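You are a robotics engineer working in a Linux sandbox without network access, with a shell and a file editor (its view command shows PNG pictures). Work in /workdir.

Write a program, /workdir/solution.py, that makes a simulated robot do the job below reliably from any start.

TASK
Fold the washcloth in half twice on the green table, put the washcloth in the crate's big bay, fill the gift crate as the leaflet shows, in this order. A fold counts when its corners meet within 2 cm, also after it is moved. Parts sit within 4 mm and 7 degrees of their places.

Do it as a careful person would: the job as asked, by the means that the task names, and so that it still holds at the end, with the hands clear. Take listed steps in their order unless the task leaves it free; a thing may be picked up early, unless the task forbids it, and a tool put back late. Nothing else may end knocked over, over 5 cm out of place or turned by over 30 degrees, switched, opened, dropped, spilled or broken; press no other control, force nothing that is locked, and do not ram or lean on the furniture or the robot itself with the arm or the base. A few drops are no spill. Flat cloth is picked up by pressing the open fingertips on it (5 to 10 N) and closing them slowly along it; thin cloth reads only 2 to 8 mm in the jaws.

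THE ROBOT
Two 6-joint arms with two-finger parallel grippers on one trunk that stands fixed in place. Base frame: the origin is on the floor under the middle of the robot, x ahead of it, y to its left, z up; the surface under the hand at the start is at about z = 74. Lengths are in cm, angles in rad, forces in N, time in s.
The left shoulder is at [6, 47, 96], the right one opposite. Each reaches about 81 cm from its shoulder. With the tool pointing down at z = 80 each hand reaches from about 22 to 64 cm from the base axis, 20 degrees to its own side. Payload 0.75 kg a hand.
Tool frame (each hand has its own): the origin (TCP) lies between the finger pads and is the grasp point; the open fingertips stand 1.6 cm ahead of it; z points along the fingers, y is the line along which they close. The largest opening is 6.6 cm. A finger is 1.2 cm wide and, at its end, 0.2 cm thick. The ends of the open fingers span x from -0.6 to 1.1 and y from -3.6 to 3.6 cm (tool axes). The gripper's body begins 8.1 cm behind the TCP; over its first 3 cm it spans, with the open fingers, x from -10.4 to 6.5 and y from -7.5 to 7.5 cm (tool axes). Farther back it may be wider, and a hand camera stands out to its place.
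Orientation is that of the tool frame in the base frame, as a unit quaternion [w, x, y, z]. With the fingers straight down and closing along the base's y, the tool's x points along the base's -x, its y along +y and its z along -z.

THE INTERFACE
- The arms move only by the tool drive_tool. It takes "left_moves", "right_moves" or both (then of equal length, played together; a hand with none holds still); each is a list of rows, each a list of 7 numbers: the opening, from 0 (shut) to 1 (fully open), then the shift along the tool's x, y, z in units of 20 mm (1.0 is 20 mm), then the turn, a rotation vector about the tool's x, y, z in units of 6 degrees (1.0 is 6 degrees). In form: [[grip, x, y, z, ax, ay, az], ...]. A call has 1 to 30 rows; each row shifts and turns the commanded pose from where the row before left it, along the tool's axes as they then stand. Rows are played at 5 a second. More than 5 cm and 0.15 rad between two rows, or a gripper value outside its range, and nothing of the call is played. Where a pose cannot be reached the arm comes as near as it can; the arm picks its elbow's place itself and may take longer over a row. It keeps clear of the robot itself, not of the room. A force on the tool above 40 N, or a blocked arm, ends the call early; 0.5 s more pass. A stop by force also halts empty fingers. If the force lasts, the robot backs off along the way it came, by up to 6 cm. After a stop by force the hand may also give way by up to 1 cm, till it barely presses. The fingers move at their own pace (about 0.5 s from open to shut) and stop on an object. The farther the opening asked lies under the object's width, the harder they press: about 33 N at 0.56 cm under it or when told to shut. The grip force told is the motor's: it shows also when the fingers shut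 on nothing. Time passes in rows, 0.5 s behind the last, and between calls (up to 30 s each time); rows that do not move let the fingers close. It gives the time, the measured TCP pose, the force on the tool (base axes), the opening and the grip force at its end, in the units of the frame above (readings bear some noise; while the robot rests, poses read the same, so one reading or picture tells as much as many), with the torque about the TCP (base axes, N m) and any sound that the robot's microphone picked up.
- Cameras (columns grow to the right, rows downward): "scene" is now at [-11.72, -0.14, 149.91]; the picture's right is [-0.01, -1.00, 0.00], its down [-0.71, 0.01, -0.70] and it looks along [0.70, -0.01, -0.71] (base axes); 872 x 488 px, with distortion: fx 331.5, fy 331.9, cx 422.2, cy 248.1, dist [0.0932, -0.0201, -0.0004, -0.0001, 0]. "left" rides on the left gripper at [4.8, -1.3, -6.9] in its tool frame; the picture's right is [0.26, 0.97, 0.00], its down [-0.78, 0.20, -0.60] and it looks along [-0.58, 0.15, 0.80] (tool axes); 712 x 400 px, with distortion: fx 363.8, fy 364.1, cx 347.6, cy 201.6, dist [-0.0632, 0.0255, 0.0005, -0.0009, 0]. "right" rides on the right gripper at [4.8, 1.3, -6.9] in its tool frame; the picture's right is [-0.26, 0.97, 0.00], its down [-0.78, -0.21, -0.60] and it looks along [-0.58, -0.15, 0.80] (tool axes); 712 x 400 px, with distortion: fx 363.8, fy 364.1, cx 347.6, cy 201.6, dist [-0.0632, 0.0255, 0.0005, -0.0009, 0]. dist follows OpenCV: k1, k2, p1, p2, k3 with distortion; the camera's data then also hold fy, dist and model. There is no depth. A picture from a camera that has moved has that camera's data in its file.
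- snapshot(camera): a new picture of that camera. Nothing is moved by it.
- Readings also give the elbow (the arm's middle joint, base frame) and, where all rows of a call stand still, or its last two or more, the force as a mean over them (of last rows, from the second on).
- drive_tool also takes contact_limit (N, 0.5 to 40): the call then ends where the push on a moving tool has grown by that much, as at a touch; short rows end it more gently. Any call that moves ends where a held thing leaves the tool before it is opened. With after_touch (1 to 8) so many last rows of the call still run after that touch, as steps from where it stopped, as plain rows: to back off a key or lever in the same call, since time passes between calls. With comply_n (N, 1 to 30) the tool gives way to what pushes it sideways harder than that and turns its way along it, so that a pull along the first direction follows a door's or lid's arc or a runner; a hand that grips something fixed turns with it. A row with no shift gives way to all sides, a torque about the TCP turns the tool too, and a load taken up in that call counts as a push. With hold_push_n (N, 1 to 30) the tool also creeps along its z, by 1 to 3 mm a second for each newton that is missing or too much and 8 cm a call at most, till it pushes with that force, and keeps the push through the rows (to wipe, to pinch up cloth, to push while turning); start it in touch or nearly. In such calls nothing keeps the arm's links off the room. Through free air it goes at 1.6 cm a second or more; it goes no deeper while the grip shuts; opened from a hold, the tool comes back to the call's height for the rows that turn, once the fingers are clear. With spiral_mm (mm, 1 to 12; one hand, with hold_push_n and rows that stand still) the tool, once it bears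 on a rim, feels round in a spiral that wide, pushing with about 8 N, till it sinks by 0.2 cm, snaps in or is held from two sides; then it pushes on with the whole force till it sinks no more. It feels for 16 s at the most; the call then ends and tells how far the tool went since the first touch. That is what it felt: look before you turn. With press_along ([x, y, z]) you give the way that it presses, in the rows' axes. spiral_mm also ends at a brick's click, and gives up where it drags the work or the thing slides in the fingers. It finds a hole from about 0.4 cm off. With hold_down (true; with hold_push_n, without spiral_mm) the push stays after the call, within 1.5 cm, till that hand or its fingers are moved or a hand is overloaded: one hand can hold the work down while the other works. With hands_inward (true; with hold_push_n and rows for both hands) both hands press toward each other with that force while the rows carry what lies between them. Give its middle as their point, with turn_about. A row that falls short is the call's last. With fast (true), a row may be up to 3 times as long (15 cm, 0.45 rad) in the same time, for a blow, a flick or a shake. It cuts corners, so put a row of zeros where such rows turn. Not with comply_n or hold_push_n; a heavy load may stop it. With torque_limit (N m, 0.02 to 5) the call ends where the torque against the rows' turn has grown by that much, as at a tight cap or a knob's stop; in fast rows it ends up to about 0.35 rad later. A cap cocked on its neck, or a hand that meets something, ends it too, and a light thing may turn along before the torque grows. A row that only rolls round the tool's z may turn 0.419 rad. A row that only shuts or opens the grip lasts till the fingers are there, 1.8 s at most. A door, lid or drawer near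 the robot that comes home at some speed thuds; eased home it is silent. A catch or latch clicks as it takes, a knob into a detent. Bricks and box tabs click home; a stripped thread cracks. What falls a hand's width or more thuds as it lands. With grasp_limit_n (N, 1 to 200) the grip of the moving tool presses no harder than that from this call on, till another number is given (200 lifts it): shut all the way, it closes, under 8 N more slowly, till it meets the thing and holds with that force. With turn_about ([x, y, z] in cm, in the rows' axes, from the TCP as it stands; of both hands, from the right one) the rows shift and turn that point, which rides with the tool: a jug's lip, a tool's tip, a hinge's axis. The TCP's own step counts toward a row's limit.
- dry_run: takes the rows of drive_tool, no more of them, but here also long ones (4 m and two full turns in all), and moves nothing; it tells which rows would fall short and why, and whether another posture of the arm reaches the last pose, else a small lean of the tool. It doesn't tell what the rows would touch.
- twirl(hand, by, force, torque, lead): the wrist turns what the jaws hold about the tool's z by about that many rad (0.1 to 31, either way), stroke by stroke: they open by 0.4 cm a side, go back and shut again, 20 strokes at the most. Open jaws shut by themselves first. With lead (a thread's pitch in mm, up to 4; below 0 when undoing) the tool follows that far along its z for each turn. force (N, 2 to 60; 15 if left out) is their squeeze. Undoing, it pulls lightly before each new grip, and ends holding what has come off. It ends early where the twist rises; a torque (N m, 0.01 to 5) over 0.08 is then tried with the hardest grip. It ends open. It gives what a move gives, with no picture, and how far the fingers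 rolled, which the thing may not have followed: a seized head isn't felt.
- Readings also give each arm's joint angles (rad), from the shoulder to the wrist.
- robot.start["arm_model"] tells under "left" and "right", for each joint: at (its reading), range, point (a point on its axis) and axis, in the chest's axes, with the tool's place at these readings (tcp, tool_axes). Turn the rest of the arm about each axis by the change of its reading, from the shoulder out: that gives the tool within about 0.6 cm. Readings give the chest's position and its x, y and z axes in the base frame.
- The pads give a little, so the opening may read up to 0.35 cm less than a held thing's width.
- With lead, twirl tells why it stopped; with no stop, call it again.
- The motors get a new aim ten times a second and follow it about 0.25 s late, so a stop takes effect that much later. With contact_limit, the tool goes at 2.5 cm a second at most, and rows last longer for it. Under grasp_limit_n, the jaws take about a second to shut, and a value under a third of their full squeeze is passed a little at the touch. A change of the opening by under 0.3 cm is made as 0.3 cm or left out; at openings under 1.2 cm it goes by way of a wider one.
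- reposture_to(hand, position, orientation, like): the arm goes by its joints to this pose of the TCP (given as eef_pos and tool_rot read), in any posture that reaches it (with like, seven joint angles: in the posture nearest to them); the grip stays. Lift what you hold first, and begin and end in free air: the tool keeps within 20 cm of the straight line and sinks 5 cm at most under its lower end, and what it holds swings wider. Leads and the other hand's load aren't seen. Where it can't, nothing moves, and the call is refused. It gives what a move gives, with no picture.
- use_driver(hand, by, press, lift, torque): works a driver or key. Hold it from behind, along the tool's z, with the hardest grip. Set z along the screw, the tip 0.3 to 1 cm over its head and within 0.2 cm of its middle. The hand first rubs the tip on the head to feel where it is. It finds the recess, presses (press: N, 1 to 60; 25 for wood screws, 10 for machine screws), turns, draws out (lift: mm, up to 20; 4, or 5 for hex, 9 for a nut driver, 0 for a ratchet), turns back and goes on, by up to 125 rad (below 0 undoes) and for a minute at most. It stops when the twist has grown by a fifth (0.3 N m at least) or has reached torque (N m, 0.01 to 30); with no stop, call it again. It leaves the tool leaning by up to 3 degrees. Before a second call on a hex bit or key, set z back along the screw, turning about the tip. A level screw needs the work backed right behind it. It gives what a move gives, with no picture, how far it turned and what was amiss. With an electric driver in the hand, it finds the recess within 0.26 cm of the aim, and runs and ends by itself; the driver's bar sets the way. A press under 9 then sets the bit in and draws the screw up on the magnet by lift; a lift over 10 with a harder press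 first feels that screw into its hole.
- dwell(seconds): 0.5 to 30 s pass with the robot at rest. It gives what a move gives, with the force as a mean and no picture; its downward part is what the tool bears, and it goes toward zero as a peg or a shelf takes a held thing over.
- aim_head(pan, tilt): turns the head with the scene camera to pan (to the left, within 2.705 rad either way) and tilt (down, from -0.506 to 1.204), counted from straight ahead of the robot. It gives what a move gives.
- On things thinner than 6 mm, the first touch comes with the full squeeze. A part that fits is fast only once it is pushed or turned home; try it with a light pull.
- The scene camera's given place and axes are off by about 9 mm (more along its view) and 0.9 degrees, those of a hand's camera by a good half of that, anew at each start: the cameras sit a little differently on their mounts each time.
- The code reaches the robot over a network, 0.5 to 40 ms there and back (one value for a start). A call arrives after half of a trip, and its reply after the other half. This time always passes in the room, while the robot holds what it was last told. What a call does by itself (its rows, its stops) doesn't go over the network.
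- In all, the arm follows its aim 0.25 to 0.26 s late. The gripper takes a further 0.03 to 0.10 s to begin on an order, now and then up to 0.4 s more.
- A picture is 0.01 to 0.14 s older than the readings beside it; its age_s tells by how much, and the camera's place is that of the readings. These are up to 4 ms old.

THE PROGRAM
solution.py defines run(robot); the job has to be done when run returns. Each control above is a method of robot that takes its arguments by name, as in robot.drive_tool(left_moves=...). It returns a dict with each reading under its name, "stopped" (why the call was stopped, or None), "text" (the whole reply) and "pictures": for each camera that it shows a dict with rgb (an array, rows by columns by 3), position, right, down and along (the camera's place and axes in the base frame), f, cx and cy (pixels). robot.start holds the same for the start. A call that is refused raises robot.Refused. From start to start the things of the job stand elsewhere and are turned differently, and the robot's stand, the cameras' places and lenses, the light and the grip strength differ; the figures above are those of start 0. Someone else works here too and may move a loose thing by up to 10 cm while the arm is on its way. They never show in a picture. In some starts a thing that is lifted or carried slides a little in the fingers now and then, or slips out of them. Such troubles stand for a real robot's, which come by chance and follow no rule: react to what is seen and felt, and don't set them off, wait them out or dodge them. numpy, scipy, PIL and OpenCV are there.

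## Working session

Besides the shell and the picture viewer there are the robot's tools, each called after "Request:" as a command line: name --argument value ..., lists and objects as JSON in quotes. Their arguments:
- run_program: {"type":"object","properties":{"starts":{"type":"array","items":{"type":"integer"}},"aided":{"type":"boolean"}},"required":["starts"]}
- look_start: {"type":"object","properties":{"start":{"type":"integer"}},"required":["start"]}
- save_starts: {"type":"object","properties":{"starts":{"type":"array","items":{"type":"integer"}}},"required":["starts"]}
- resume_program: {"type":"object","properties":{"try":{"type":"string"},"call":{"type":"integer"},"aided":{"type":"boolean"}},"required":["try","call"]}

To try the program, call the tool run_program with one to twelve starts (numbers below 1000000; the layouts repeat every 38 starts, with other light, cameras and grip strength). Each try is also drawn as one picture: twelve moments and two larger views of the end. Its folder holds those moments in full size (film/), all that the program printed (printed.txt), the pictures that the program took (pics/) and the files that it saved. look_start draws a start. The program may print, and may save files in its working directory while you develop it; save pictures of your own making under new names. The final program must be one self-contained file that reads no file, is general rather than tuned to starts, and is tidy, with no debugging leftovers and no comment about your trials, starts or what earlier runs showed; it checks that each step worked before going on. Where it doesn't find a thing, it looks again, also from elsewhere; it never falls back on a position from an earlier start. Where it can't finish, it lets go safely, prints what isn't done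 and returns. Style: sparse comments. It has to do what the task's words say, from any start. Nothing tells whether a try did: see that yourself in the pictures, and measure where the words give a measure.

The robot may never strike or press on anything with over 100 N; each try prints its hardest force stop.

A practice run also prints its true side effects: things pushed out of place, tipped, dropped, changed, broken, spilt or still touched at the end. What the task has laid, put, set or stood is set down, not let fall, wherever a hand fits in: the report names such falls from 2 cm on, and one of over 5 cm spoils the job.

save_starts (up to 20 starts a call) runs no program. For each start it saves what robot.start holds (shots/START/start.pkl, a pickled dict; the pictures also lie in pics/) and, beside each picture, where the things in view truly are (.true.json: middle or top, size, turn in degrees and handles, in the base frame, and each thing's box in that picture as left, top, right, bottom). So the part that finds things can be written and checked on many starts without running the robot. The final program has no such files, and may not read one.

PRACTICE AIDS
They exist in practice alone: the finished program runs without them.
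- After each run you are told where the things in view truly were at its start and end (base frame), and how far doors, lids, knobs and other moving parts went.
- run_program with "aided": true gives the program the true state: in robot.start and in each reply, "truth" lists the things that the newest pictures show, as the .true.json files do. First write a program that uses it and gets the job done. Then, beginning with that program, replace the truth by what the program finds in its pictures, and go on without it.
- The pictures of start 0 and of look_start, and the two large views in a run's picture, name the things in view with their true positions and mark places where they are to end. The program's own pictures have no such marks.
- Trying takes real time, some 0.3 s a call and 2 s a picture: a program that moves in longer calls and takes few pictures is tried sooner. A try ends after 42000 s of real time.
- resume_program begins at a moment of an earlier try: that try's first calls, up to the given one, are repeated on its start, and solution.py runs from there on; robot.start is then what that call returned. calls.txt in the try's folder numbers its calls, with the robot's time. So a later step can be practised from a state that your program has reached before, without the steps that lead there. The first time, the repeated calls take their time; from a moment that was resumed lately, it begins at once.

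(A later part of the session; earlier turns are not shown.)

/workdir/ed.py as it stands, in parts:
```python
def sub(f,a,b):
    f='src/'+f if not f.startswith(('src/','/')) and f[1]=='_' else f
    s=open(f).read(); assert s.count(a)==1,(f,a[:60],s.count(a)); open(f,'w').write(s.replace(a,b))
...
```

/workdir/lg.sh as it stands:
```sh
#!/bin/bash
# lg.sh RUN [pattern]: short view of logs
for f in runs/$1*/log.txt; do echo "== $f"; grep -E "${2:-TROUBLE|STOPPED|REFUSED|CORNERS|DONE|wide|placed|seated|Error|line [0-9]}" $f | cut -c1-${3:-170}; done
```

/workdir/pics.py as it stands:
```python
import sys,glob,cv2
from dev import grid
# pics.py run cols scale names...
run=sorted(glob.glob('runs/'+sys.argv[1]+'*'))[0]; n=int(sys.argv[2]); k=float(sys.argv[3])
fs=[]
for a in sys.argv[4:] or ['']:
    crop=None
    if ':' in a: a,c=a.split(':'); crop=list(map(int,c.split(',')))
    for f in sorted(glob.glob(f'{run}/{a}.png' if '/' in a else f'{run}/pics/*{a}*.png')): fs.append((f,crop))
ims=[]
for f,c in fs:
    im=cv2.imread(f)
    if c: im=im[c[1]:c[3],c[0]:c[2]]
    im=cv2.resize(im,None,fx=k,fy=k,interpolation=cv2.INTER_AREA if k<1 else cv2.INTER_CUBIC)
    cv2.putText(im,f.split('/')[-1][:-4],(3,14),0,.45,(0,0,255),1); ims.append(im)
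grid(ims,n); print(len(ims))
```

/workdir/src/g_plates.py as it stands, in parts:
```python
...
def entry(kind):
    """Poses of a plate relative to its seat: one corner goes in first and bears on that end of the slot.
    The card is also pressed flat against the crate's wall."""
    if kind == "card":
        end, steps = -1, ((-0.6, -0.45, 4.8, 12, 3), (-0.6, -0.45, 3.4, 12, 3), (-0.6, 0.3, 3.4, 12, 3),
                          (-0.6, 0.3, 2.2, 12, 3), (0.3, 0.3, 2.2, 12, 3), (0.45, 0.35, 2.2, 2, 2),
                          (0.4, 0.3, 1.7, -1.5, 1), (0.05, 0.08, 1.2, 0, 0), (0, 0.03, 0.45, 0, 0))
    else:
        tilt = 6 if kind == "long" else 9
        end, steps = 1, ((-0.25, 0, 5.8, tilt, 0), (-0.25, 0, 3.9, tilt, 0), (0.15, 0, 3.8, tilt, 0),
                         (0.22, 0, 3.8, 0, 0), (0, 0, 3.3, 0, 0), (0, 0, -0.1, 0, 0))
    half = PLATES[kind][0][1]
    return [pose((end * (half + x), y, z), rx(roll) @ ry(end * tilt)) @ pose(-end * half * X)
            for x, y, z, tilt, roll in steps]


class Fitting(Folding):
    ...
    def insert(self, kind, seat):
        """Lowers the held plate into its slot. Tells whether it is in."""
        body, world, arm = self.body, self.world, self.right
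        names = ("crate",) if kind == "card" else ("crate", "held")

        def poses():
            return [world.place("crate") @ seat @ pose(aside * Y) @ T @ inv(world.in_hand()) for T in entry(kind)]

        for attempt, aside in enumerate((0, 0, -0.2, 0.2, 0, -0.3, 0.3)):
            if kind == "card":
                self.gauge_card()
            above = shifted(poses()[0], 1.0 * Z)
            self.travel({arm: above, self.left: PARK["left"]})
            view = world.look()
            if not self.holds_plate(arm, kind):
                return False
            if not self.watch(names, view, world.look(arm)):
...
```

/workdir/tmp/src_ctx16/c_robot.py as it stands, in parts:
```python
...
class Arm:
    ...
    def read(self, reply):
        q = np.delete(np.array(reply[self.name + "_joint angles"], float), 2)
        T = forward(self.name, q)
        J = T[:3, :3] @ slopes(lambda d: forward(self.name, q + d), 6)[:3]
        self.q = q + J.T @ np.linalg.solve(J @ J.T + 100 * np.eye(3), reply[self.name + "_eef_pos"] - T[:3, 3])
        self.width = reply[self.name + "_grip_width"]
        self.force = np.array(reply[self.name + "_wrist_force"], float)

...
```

```bash
cd /workdir && cat > tmp/e.py <<'EOF'
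from ed import *
f='g_plates.py'
sub(f,'enumerate((0, 0, -0.2, 0.2, 0, -0.3, 0.3))','enumerate((0, -0.2, 0.2, 0, -0.3, 0.3, 0))')
sub(f,'(0, 0, 3.3, 0, 0)','(0, 0, 2.7, 0, 0)')
EOF
python3 -c "exec(open('tmp/e.py').read())"; cat src/f_cloth.py
```

```text
from src.e_setup import *


# The washcloth

SHEET = 29.6
SKEW = 28
DRAPE = ((19, 15.8, 12), (18, 14.8, 15), (9.6, 11.8, 50), (4.3, 6, 55), (0, 1.2, 30))
STRIP = np.array([(x, y, z) for y in np.linspace(-15.4, 15.4, 22) for x in np.linspace(-2, 21, 17)
                  for z in ((0.5,) if x < 14 else (1.2, 5))])


def sharp_corner(P, corner, inward):
    """Where the two edges that leave a corner of an outline meet."""
    lines = []
    for turn in (45, -45):
        d = rz(turn)[:2, :2] @ inward
        n = vec(-d[1], d[0])
        along, off, fit = (P - corner) @ d, (P - corner) @ n, vec(0, 0)
        for within in (1.5, 0.6, 0.25):
            m = (along > 1) & (along < 6) & (np.abs(off - np.polyval(fit, along)) < np.minimum(within, 0.8 * along))
            if m.sum() < 15 or np.ptp(along[m]) < 1.5:
                return corner
            fit = np.polyfit(along[m], off[m], 1)
        lines.append((n - fit[0] * d, fit[1]))
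    return corner + np.linalg.solve([line[0] for line in lines], [line[1] for line in lines])


def squared(P):
    """The frame of the smallest rectangle round an outline, its x most nearly ahead, and the outline in it."""
    middle, _, _, yaw = rectangle(P)
    T = pose((*middle, TABLE), rexp(Z * ((yaw + np.pi / 4) % (np.pi / 2) - np.pi / 4)))
    return T, apply(inv(T), P)


def ends(Q, row, within=1.2):
    """The right and the left end of an outline along one of its rows; NaN where it does not show."""
    y = Q[np.abs(Q[:, 0] - row) < within, 1]
    return [np.median(y[m]) if m.sum() > 3 else np.nan for m in (y < y.min(initial=99) + 0.8, y > y.max(initial=-99) - 0.8)]


def far_edge(Q, y):
    return Q[np.abs(Q[:, 1] - y) < 1, 0].max()


def edge_pose(T, row, y, height, roll, lean):
    """Fingertips at a place of the frame T, closing along its y; a roll swings them that way."""
    return T @ tip_pose(vec(row, y, height), rx(roll) @ facing(0, lean))


def edge_pinch(T, row, edge, lean, opening, bunch, heights, rolls):
    """Poses for a pinch in which one finger pins the cloth while the other pushes its edge up against it."""
    return [edge_pose(T, row, edge - 0.55 + (opening + k * (opening - bunch)) / 2, np.interp(k, (0, 1), heights),
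                      np.interp(k, (0, 1), rolls), lean) for k in np.linspace(0, 1, 11)]


def crease_pinch(T, row, edge, lean):
    """The roll keeps the outer finger on the table, where it scoops up the lowest layer too."""
    return edge_pinch(T, row, edge, lean, 6.5, 1.6, (0.6, 0.4), (12, 28))


def fold_way(T, row, right, middle, lean):
    """Poses that carry the strip's right end from above its middle most of the way over to the left end."""
    stop = 2 * middle - right - 7.2
    return [edge_pose(T, row + 0.2, y, height, roll, lean) for y, height, roll in
            ((middle - 6, 9, 10), (middle - 1, 8.5, 18), (stop - 2, 6.8, 26), (stop, 4.6, 30))]


def followed(before, after):
    """How the left end of an outline has moved."""
    after = after[after[:, 1] > after[:, 1].max() - 9]
    M, tree = pose(Y * (after[:, 1].max() - before[:, 1].max())), cKDTree(before)
    for _ in range(40):
        gap, nearest = tree.query(apply(inv(M), after))
        near = gap <= np.percentile(gap, 90)
        P, Q = before[nearest[near]], after[near]
        C = (P - P.mean(0)).T @ (Q - Q.mean(0))
        R = rexp(Z * np.arctan2(C[0, 1] - C[1, 0], C[0, 0] + C[1, 1]))
        M = pose(Q.mean(0) - R @ P.mean(0), R)
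    return M


def off_middle(Q, tips):
    """How far the line midway between an outline's near and far edge lies beyond each fingertip."""
    rows = [(y, Q[np.abs(Q[:, 1] - y) < 0.5, 0]) for y in np.arange(-11.0, 12)]
    middles = [(y, (np.median(x[x < -4]) + np.median(x[x > 4])) / 2) for y, x in rows if (x < -4).any() and (x > 4).any()]
    if len(middles) < 6:
        return np.zeros(len(tips))
    slope, offset = theilslopes(*np.array(middles).T[::-1], method="joint")[:2]
    return offset + slope * tips[:, 1] - tips[:, 0]


def drape_way(arm, T, half, lean):
    """Poses that lay the hanging cloth down toward the robot; a flat descent keeps its edges from tucking in."""
    return [T @ tip_pose(vec(x, arm.side * half, height), ry(-tilt) @ facing(-90 * arm.side, lean))
            for x, height, tilt in DRAPE]


class Cramped(Trouble):
    pass


class Folding(Setup):
    def outline(self, height, bare=False):
        """The cloth's outline in the scene camera's picture; with bare, only where the table shows beside it."""
        view = self.world.look()
        mask = cv2.morphologyEx(view.mask("cloth").astype(np.uint8), cv2.MORPH_OPEN, np.ones((3, 3)))
        if mask.sum() < 300:
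            return np.zeros((0, 3))
        warm = view.img[..., 0] + view.img[..., 1] - 2 * view.img[..., 2]
        level = (np.median(warm[mask > 0]) + np.median(warm[view.mask("table")])) / 2
        warm = np.where(cv2.dilate(mask, np.ones((5, 5))) > 0, warm, 0)
        warm = np.where(cv2.morphologyEx(mask, cv2.MORPH_CLOSE, np.ones((7, 7))) > 0, np.maximum(warm, level + 20), warm)
        uv = (blobs(cv2.resize(warm.astype(np.float32), None, fx=3, fy=3) > level, 0)[0] - 1) / 3
        if bare:
            uv = uv[view.sample(uv, cv2.blur(view.mask("table").astype(np.float32), (7, 7))) > 0.2]
        return on_plane(view, self.world.camera(view), uv, TABLE + height)

    def pinch(self, poses, outline, opening, bunch, push, least):
        """Presses the open fingertips on the cloth, closes them along it and lifts. Tells whether all hands hold."""
        body = self.body
        above = {arm: shifted(T[0], 3.2 * Z) for arm, T in poses.items()}
        for arm in poses:
            arm.opening = opening
        self.travel(above)
        body.settle(above, 0.2)
        now = self.outline(outline[0, 2] - TABLE, bare=True)
        if len(now) < 50 or np.median(cKDTree(outline).query(now)[0]) > 0.5:
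            return False
        stopped = self.sweep({arm: T[:1] for arm, T in poses.items()}, 0.8)
        stopped = stopped or body.play({arm: [arm.aim] * 4 for arm in poses}, hold_push_n=push)
        stopped = stopped or body.play({arm: [arm.joints(U) for U in T[1:] + T[-1:]] for arm, T in poses.items()},
                                       {arm: [*np.linspace(opening, bunch, 11)[1:], 0] for arm in poses},
                                       hold_push_n=push)
        body.note("pinch", stopped, [(untwist(inv(T[-1]) @ arm.tool())[:3], arm.width) for arm, T in poses.items()])
        if stopped or min(arm.width for arm in poses) < least:
            body.play({arm: [arm.aim] * 2 for arm in poses}, {arm: [opening] for arm in poses})
        stopped = self.sweep({arm: [shifted(T[-1], 3.5 * Z)] for arm, T in poses.items()}, 1.2) or stopped
        for arm in poses:
            body.anchor(arm)
        body.note("lifted", stopped, [arm.width for arm in poses])
        return not stopped and all(least <= arm.width < bunch + 1 for arm in poses)

    def make_room(self):
        """Draws the crate 2 cm away from the cloth, by the wall between its bays."""
        arm, crate = self.right, self.world.place("crate")
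        way = [edge_pose(crate, 0, y, height, 0, 5) for y, height in ((0, 8), (0, 3.5), (-4.9, 3.5), (-1, 3.5), (-1, 8))]
        arm.opening = 1.0
        self.travel({arm: way[0]})
        self.sweep({arm: way[1:]}, 0.8)
        self.world.loosen("crate", 0.7)

    def strip_places(self, least):
        """Frames in which the cloth can be laid down as a strip and folded again, the roomiest first."""
        world, places = self.world, []
        crate = world.place("crate")
        finger = np.array([(x, -18.7, 0) for x in (6, 10.5)])
        for yaw, x, y in product(range(-20, 21, 5), np.arange(27.5, 44, 1.5), crate[1, 3] + np.arange(33, 41, 0.4)):
            T = pose((x, y, TABLE), rz(yaw))
            P = apply(T, STRIP)
            if P[:, 0].min() > world.front + 1 and (least < 0 or (abs(yaw) <= 10 and x < 37)):
                room = min(1.2, world.clearance(P, floor=False) + 0.3, apply(inv(crate) @ T, finger)[:, 1].min() - 17.0)
                places.append((room - 0.025 * abs(yaw) - 0.06 * x - 0.02 * y, room, T))
        for _, room, T in sorted(places, key=lambda place: -place[0]):
            if room > least and self.second_plan(T, 6.8, -15.4, 0) is not None:
                yield T

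    def second_plan(self, T, row, right, middle):
        """The pinch for the second fold, its lean, and the frame to which the strip is drawn to be within reach."""
        arm = self.right
        for least, lean in ((least, lean) for least in (0.2, -0.2) for lean in (5, 15, 25)):
            pinch = edge_pinch(T, row, right, lean, 5.4, 0.9, (0.3, 0.4), (4, 8))
            for pull in np.arange(0, 13, 1.5) if self.fits(arm, pinch[:1], 5.4, least=least) else ():
                U = T @ pose(-pull * Y)
                way = fold_way(U, row, right, middle, lean)
                if self.fits(arm, [*way, shifted(way[-1], 6.8 * T[:3, 1] - 2 * Z)], 1) and self.fits(
                        arm, crease_pinch(U, row, middle + 2, max(lean, 12))[::10], 6.5):
                    return pinch, lean, U
        return None

    def drape_plan(self, T, corners, room):
        """For both hands: poses that pinch the cloth on its middle line, and those that lay it down."""
        pinches = {}
        for arm, (near, far) in ((self.left, corners[[0, 3]]), (self.right, corners[[1, 2]])):
            pinches[arm] = []
            for least, inset, lean in product((0.5, 0.1), (3.6, 4.1, 5.45), (9, 13, 5, 17, 21, 25, 29)):
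                p = vec(*(near + far) / 2 - arm.side * vec(0.25, inset) + (0.1, 0), 0.25 + 0.45 * np.sin(np.radians(lean - 5)))
                pinch = [T @ tip_pose(p, facing(-90 * arm.side - SKEW * max(0, 1 - k / 9), lean)) @ pose(-0.45 * X)
                         for k in range(11)]
                if self.fits(arm, [pinch[0], pinch[-1]], 5, least=least) and arm.reaches(shifted(pinch[-1], 10 * Z)):
                    pinches[arm].append((pinch, SHEET / 2 - inset - 0.5, lean))
        for strip in self.strip_places(room) if all(pinches.values()) else ():
            plan = {}
            for arm in self.arms:
                for pinch, half, lean in pinches[arm][:14]:
                    way = drape_way(arm, strip, half, lean)
                    if self.fits(arm, way, 1):
                        plan[arm] = pinch, [shifted(pinch[-1], 10 * Z), *way]
                        break
            if len(plan) == 2:
                return plan
        raise Cramped("there is no room to fold the washcloth")

    def fold_first(self, outline, room, picky):
        """Lifts the cloth by its middle line, so that the halves hang together, and lays it down.
        The fingers start askew: that shifts the halves by what the outer one loses in the second fold."""
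        T, Q = squared(outline)
        Q = Q[:, :2]
        corners = np.array([sharp_corner(Q, Q[np.argmax(Q @ d)], -unit(vec(*d)))
                            for d in ((-1, 1), (-1, -1), (1, -1), (1, 1))])
        plan = self.drape_plan(T, corners, room)
        pinches = {arm: plan[arm][0] for arm in plan}
        if self.pinch(pinches, outline, 5.0, 0, 9, 0.15):
            self.drape(T, plan, picky)
        else:
            self.spread(pinches)

    def drape(self, T, plan, picky):
        pinches = {arm: plan[arm][0] for arm in plan}
        if not self.held_evenly(T, pinches) and picky:
            return self.spread(pinches)
        if not self.sweep({arm: plan[arm][1][:2] for arm in plan}, 2.0):
            self.sweep({arm: plan[arm][1][2:] for arm in plan})
        self.body.play({arm: [arm.aim] * 3 + arm.line(shifted(arm.target(), 4 * Z), step=1.5) for arm in plan},
                       {arm: [1, 1.8] for arm in plan})

    def held_evenly(self, T, pinches):
        """Tells whether both halves are equally long. The hands lean out of the way, so that the far edge shows."""
        keys = {}
        for arm, pinch in pinches.items():
            poses = [shifted(pinch[-1] @ pose(1.6 * Z, ry(-lean)) @ pose(-1.6 * Z), 3.7 * Z) for lean in (22, 15, 8, 0)]
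            keys[arm] = [next((U for U in poses if self.fits(arm, [U], 1)), poses[-1])]
        self.sweep(keys)
        tips = apply(inv(T), [apply(arm.tool(), 1.6 * Z) for arm in pinches])
        off = off_middle(apply(inv(T), self.outline(0.3, bare=True)), tips)
        self.body.note("off middle", off, tips)
        return np.abs(off).max() < 1.15

    def spread(self, pinches):
        """Undoes a pinch: the fingers open while they press, which pushes the cloth flat again."""
        shut = {arm: pinch[-1:] for arm, pinch in pinches.items()}
        if any(arm.opening == 0 for arm in pinches) and not self.sweep(shut, 0.8):
            self.body.play({arm: [arm.aim] * 13 for arm in pinches},
                           {arm: [0, *np.linspace(0.6, OPEN, 11)] for arm in pinches}, hold_push_n=4)
        self.sweep({arm: [shifted(T[0], 5 * Z)] for arm, T in shut.items()}, 1.2)
        for arm in pinches:
            self.body.anchor(arm)

    def fold_second(self, outline):
        """Carries the strip's right end over until the crease lies on the strip's middle."""
        arm = self.right
        T, Q = squared(outline)
        row = Q[:, 0].max() - 6.7
        right, middle = ends(Q, row)[0], np.mean(ends(Q, row + 4))
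        plan = self.second_plan(T, row, right, middle)
        if plan is None:
            raise Cramped("there is no room for the second fold")
        pinch, lean, drawn = plan
        if self.pinch({arm: pinch}, outline, 5.4, 0.9, 7, 0.53) and not self.sweep(
                {arm: fold_way(drawn, row, right, middle, lean)[:1]}):
            T = T @ followed(Q, apply(inv(T), self.outline(outline[0, 2] - TABLE, bare=True)))
            across = np.clip(far_edge(Q, Q[:, 1].max() - 2) - far_edge(Q, right + 3.4), -1.5, 1.5)
            self.body.note("drawn", untwist(inv(drawn) @ T), row, right, middle, across)
            if not self.sweep({arm: fold_way(T, row + across, right, middle, lean)[1:]}):
                self.lay_over(T, row, middle)
        self.release(arm, 5.0, 1)

    def lay_over(self, T, row, middle):
        """A high pull rolls the crease on; a low one rolls it only to a known place, and then drags the cloth.
        From that place a last, short high pull brings the ends together."""
        arm = self.right

        def pull(*steps):
            for roll in (0, 4, 8):
                U = arm.target() @ pose(1.6 * Z, rx(-roll)) @ pose(-1.6 * Z)
                keys = [shifted(U, T[:3, :3] @ (0, y + roll / 20, z)) for y, z in steps]
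                if self.fits(arm, [keys[-1] @ pose(2.2 * Y)], 1, least=0):
                    self.body.note("pull", steps, roll)
                    return not self.sweep({arm: keys}, 0.6)
            return False

        def measure():
            Q = apply(inv(T), self.outline(1.2, bare=True))
            return ends(Q[Q[:, 1] < middle + 4], row - 1, 4)[0] - middle, ends(Q, row - 3, 2.5)[1]

        crease, first = measure()
        self.body.note("crease high", crease, first)
        for _ in range(5):
            if not crease < -0.5 or not pull((min(-crease, 1.0), 0)):
                break
            crease = measure()[0]
            self.body.note("crease high", crease)
        pull((0.4, -2))
        if crease < 0.1:
            for _ in range(5):
                if not pull((0.8, 0)) or not measure()[1] - first < 0.2:
                    break
            pull((0.1, 2), (0.78, 0))

    def release(self, arm, opening, side):
        """Opens while the finger that lies on the cloth stays where it is, and draws back."""
        T, widths = arm.target(), np.linspace(min(arm.width, opening), opening, 5)
        path = [arm.joints(T @ pose(Y * side * (width - widths[0]) / 2)) for width in widths[1:]]
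        path += arm.line(arm.tool(path[-1]) @ pose(-7 * Z), start=path[-1])
        self.body.play({arm: path}, {arm: widths[1:]})

    def stow(self, outline):
        """Takes the folded cloth by its last crease and draws it over the crate's rim into the big bay,
        just so far that its loose edges slide down the walls, which square them."""
        arm, world = self.right, self.world
        T, Q = squared(outline)

        def way(x=1.3, end=6.0):
            return [edge_pose(world.place("crate"), x, y, height, roll, 5) for y, height, roll in
                    ((22, 7.3, 10), (14.1, 7.3, 5), (11, 5.6, 5), (8.5, 4.3, 5), (end, 1.9, 8), (6.0, 1.9, 8))]

        for lean in (5, 12, 19, 26):
            pinch = crease_pinch(T, 0, ends(Q, 0)[0], lean)
            if self.fits(arm, [pinch[0], pinch[-1], shifted(pinch[-1], 3.5 * Z)], 6.5) and self.fits(arm, way(), 1.5):
                break
        else:
            raise Trouble("the folded washcloth is out of reach")
        if self.pinch({arm: pinch}, outline, 6.5, 1.6, 7, 0.7) and not self.sweep({arm: way()[:1]}):
            world.track(world.look(), "crate")
            Q = apply(inv(world.place("crate")), self.outline(1.3))
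            corner = max(Q[Q[:, 1] > 26], key=lambda p: p[0] + p[1], default=(8.6, 28.5, 0))
            x = np.clip(10.6 - corner[0], 1.2, 2.7)
            if not self.sweep({arm: way(x)[1:3]}):
                trailing = ends(apply(inv(world.place("crate")), self.outline(5.2)), 7, 3)[1]
                self.body.note("trailing", corner, trailing)
                self.sweep({arm: way(x, np.clip(24.6 - np.nan_to_num(trailing), 3.0, 6.0))[3:]}, 1.0)
        self.release(arm, 6.4, -1)
        arm.opening = OPEN

    def pack_cloth(self):
        """Does to the cloth whatever its shape shows to be next."""
        folds = nudges = 0
        for attempt in range(12):
            self.survey()
            for pan in PANS:
                self.gaze(pan)
                outline = self.outline((0.3, 0.8, 1.3)[folds])
                if len(outline):
                    break
            else:
                raise Trouble("the washcloth was not found")
            T, Q = squared(outline)
            size = np.ptp(Q[:, :2], axis=0)
            self.body.note("cloth", T[:2, 3], size)
            if folds == 2 and (np.abs(apply(inv(self.world.place("crate")), T[:3, 3])[:2] - (0, 6.7)) < 4).all():
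                return
            halved = size < 0.65 * SHEET
            folds = int(halved.sum())
            if (size < np.where(halved, 0.42, 0.85) * SHEET).any() or (halved[1] and not halved[0]):
                raise Trouble("the washcloth lies crumpled")
            try:
                if folds:
                    (self.fold_second, self.stow)[folds - 1](outline)
                else:
                    self.fold_first(outline, -0.5 if nudges else 0.5, picky=attempt < 3 + nudges)
            except Cramped:
                if nudges == 2:
                    raise
                nudges += 1
                self.make_room()
        raise Trouble("the washcloth could not be picked up")
```

View /workdir/runs/095_start86/film.png

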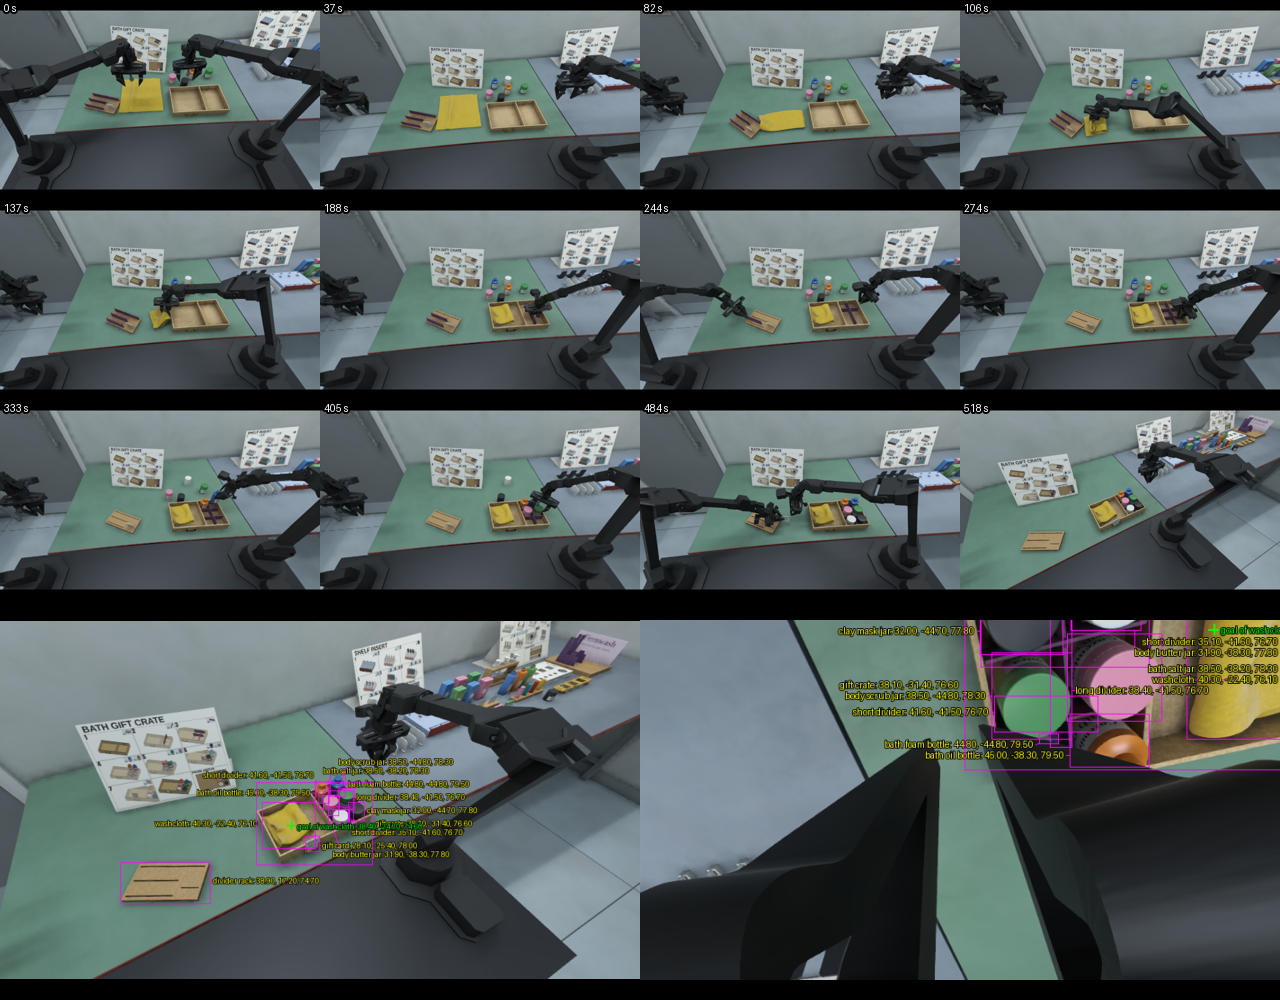

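```bash
cd /workdir && ls runs/095_start86/pics | head -40; ./lg.sh 095_start86 "CORNERS|cloth|pinch|off middle|drawn|crease" 260 | head -30; python3 - <<'EOF'
import json
for s in (10,20,14,27,0,33):
    t=json.load(open(f'shots/{s}/pics/000_scene.true.json'))
    th=t['things'] if isinstance(t,dict) else t
    for x in th:
        if x['name'] in('divider rack','washcloth','gift card'): print(s,{k:v for k,v in x.items() if k not in('box',)})
EOF
```

```text
000_left.json
000_left.png
000_right.json
000_right.png
000_scene.json
000_scene.png
004_left.json
004_left.png
005_right.json
005_right.png
008_scene.json
008_scene.png
010_left.json
010_left.png
011_right.json
011_right.png
014_left.json
014_left.png
015_right.json
015_right.png
018_left.json
018_left.png
019_right.json
019_right.png
023_left.json
023_left.png
027_scene.json
027_scene.png
028_scene.json
028_scene.png
033_scene.json
033_scene.png
034_scene.json
034_scene.png
041_scene.json
041_scene.png
050_scene.json
050_scene.png
057_scene.json
057_scene.png
== runs/095_start86/log.txt
023 cloth [47.83  6.75] [30.66 29.82]
023 CORNERS before fold_first [33.  21.8 74.3 32.8 -7.7 74.3 62.1 -7.5 74.4 62.5 21.6 74.3] xy [29.5  41.3  29.5  29.3  41.72 29.1 ] 3d 41.72
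028 cloth [47.83  6.73] [30.63 29.84]
028 CORNERS before fold_first [33.  21.8 74.3 32.8 -7.7 74.3 62.1 -7.5 74.4 62.5 21.6 74.3] xy [29.5  41.3  29.5  29.3  41.72 29.1 ] 3d 41.72
037 pinch None (([-0.29  0.74  0.04] 0.47) ([-1.03 -0.29  0.08] 0.40))
042 off middle [0.26 0.36] [[ -0.3   10.45   3.74] [ -0.1  -10.7    3.88]]
048 cloth [38.71  4.54] [15.5  30.79]
048 CORNERS before fold_second [ 41.1  19.   74.4  45.6 -10.1  74.4  45.9  -8.9  74.9  43.6  20.6  75. ] xy [29.45 28.31  2.97  1.24 30.77 29.59] 3d 30.77
056 pinch None (([-0.44  0.42 -0.1 ] 0.87))
060 drawn [-2.99  4.64  0.    0.    0.   -0.09] 1.05 -15.22 -0.04 -0.99
062 crease high -2.07 13.61
064 crease high -1.09
066 crease high 0.15
071 cloth [36.34  9.77] [16.48 15.77]
071 CORNERS before stow [41.5 16.9 74.3 40.9 17.  76.4 41.  18.6 75.5 42.2 17.1 74.9] xy [0.61 1.77 0.73 1.6  1.3  1.92] 3d 2.19
080 pinch None (([-1.02  1.5   0.36] 1.40))
092 cloth [ 40.9  -22.89] [16.87 14.99]
092 CORNERS end [ 46.6 -15.1  76.6  45.  -15.9  77.6  46.4 -15.1  77.7  47.3 -16.4  75.7] xy [1.79 0.2  1.48 1.61 2.35 1.58] 3d 3.02
092 DONE the washcloth 146.80
100 drawn 0.19 (true [ 4.6 46.4  7.4] est [ 4.76 46.36  7.36] yaw -119.00 -119.70 tilt 1 0.30 crate [ 38.4 -31.4])
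130 drawn 0.19 (true [ 2.2 51.2  7.3] est [ 2.42 51.29  7.29] yaw -119.00 -119.30 tilt 1 0.20 crate [ 38.4 -31.4])
160 drawn 0.19 (true [-2.  53.5  7.3] est [-1.71 53.55  7.3 ] yaw -119.00 -119.10 tilt 1 0.40 crate [ 38.4 -31.4])
319 drawn 0.09 (true [-4.8 43.4  8.1] est [-4.68 43.3   8.07] yaw -118.00 -118.40 tilt 0 0.30 crate [ 38.4 -31.4])
345 CORNERS final [ 46.6 -15.1  76.6  45.1 -15.9  77.6  46.4 -15.1  77.7  47.3 -16.4  75.7] xy [1.7  0.2  1.48 1.53 2.26 1.58] 3d 2.95
10 {'name': 'washcloth', 'centre': [47.7, 7.1, 74.4], 'corners': [[33.0, 21.8, 74.3], [32.8, -7.6, 74.3], [62.1, -7.4, 74.4], [62.5, 21.6, 74.3]], 'top_z': 75.7, 'own_corners': [[33.0, 21.8, 74.3], [32.8, -7.6, 74.3], [62.1, -7.4, 74.4], [62.5, 21.6, 74.3]], 'lies_open': 0.99}
10 {'name': 'gift card', 'centre': [36.0, 26.2, 77.2], 'size': [5.0, 0.2, 5.6], 'yaw': -108.0, 'tilt': 0, 'foot_top_z': [74.4, 80.0]}
10 {'name': 'divider rack', 'centre': [40.3, 32.4, 74.7], 'size': [20.8, 11.2, 1.4], 'yaw': -108.0, 'tilt': 0, 'foot_top_z': [74.0, 75.4]}
20 {'name': 'washcloth', 'centre': [45.9, 6.7, 74.4], 'corners': [[31.1, 21.4, 74.3], [31.2, -8.2, 74.3], [60.5, -7.6, 74.4], [60.5, 21.4, 74.3]], 'top_z': 75.7, 'own_corners': [[31.1, 21.4, 74.3], [31.2, -8.2, 74.3], [60.5, -7.6, 74.4], [60.5, 21.4, 74.3]], 'lies_open': 0.98}
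20 {'name': 'gift card', 'centre': [39.4, 24.6, 77.2], 'size': [5.0, 0.2, 5.6], 'yaw': -70.0, 'tilt': 0, 'foot_top_z': [74.4, 80.0]}
20 {'name': 'divider rack', 'centre': [39.0, 32.1, 74.7], 'size': [20.8, 11.2, 1.4], 'yaw': -70.0, 'tilt': 0, 'foot_top_z': [74.0, 75.4]}
14 {'name': 'washcloth', 'centre': [40.6, 7.0, 74.4], 'corners': [[25.3, -7.4, 74.3], [54.6, -7.9, 74.4], [55.9, 21.0, 74.3], [26.1, 22.1, 74.3]], 'top_z': 75.6, 'own_corners': [[26.1, 22.1, 74.3], [25.3, -7.4, 74.3], [54.6, -7.9, 74.4], [55.9, 21.0, 74.3]], 'lies_open': 1.0}
14 {'name': 'gift card', 'centre': [36.8, 25.7, 77.2], 'size': [5.0, 0.2, 5.6], 'yaw': -59.0, 'tilt': 0, 'foot_top_z': [74.4, 80.0]}
14 {'name': 'divider rack', 'centre': [34.9, 33.0, 74.7], 'size': [20.8, 11.2, 1.4], 'yaw': -59.0, 'tilt': 0, 'foot_top_z': [74.0, 75.4]}
27 {'name': 'washcloth', 'centre': [46.8, 6.9, 74.4], 'corners': [[32.2, 21.8, 74.3], [31.7, -7.6, 74.3], [60.9, -7.8, 74.4], [61.8, 21.2, 74.3]], 'top_z': 75.8, 'own_corners': [[32.2, 21.8, 74.3], [31.7, -7.6, 74.3], [60.9, -7.8, 74.4], [61.8, 21.2, 74.3]], 'lies_open': 0.99}
27 {'name': 'gift card', 'centre': [40.9, 26.4, 77.2], 'size': [5.0, 0.2, 5.6], 'yaw': -108.0, 'tilt': 0, 'foot_top_z': [74.4, 80.0]}
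27 {'name': 'divider rack', 'centre': [45.2, 32.6, 74.7], 'size': [20.8, 11.2, 1.4], 'yaw': -108.0, 'tilt': 0, 'foot_top_z': [74.0, 75.4]}
0 {'name': 'washcloth', 'centre': [48.6, 6.9, 74.4], 'corners': [[33.4, 21.1, 74.3], [34.1, -8.1, 74.3], [63.3, -7.2, 74.4], [63.1, 21.8, 74.3]], 'top_z': 75.8, 'own_corners': [[33.4, 21.1, 74.3], [34.1, -8.1, 74.3], [63.3, -7.2, 74.4], [63.1, 21.8, 74.3]], 'lies_open': 0.98}
0 {'name': 'gift card', 'centre': [33.6, 26.4, 77.2], 'size': [5.0, 0.2, 5.6], 'yaw': -108.0, 'tilt': 0, 'foot_top_z': [74.4, 80.0]}
0 {'name': 'divider rack', 'centre': [37.9, 32.6, 74.7], 'size': [20.8, 11.2, 1.4], 'yaw': -108.0, 'tilt': 0, 'foot_top_z': [74.0, 75.4]}
33 {'name': 'washcloth', 'centre': [47.9, 0.6, 74.4], 'corners': [[31.7, -12.7, 74.3], [60.9, -15.2, 74.4], [64.0, 13.6, 74.3], [34.6, 16.3, 75.9]], 'top_z': 75.9, 'own_corners': [[34.6, 16.3, 75.9], [31.7, -12.7, 74.3], [60.9, -15.2, 74.4], [64.0, 13.6, 74.3]], 'lies_open': 0.99}
33 {'name': 'gift card', 'centre': [36.7, 19.2, 77.2], 'size': [5.0, 0.2, 5.6], 'yaw': -85.0, 'tilt': 0, 'foot_top_z': [74.4, 80.0]}
33 {'name': 'divider rack', 'centre': [38.2, 26.6, 74.7], 'size': [20.8, 11.2, 1.4], 'yaw': -85.0, 'tilt': 0, 'foot_top_z': [74.0, 75.4]}
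```

```bash
cd /workdir && python3 pics.py 095_start86 2 1.15 018_left 023_left 033_scene:250,200,490,335 057_scene:250,200,490,335 >/dev/null; python3 - <<'EOF'
import cv2,numpy as np
r='/workdir/runs/095_start86/pics/'
a=[cv2.imread(r+n+'.png') for n in('018_left','023_left')]
b=[cv2.resize(cv2.imread(r+n+'.png')[200:335,230:470],(712,400),interpolation=cv2.INTER_CUBIC) for n in('033_scene','057_scene')]
cv2.imwrite('/workdir/tmp/m.png',np.vstack([np.hstack(a),np.hstack(b)]))
EOF
ls runs | grep -E "^08[0-4]"
```

```text
080_start38
080_start39
080_start48
080_start65
081_start48
081_start58
081_start65
082_start48
083_start48
084_start48
```

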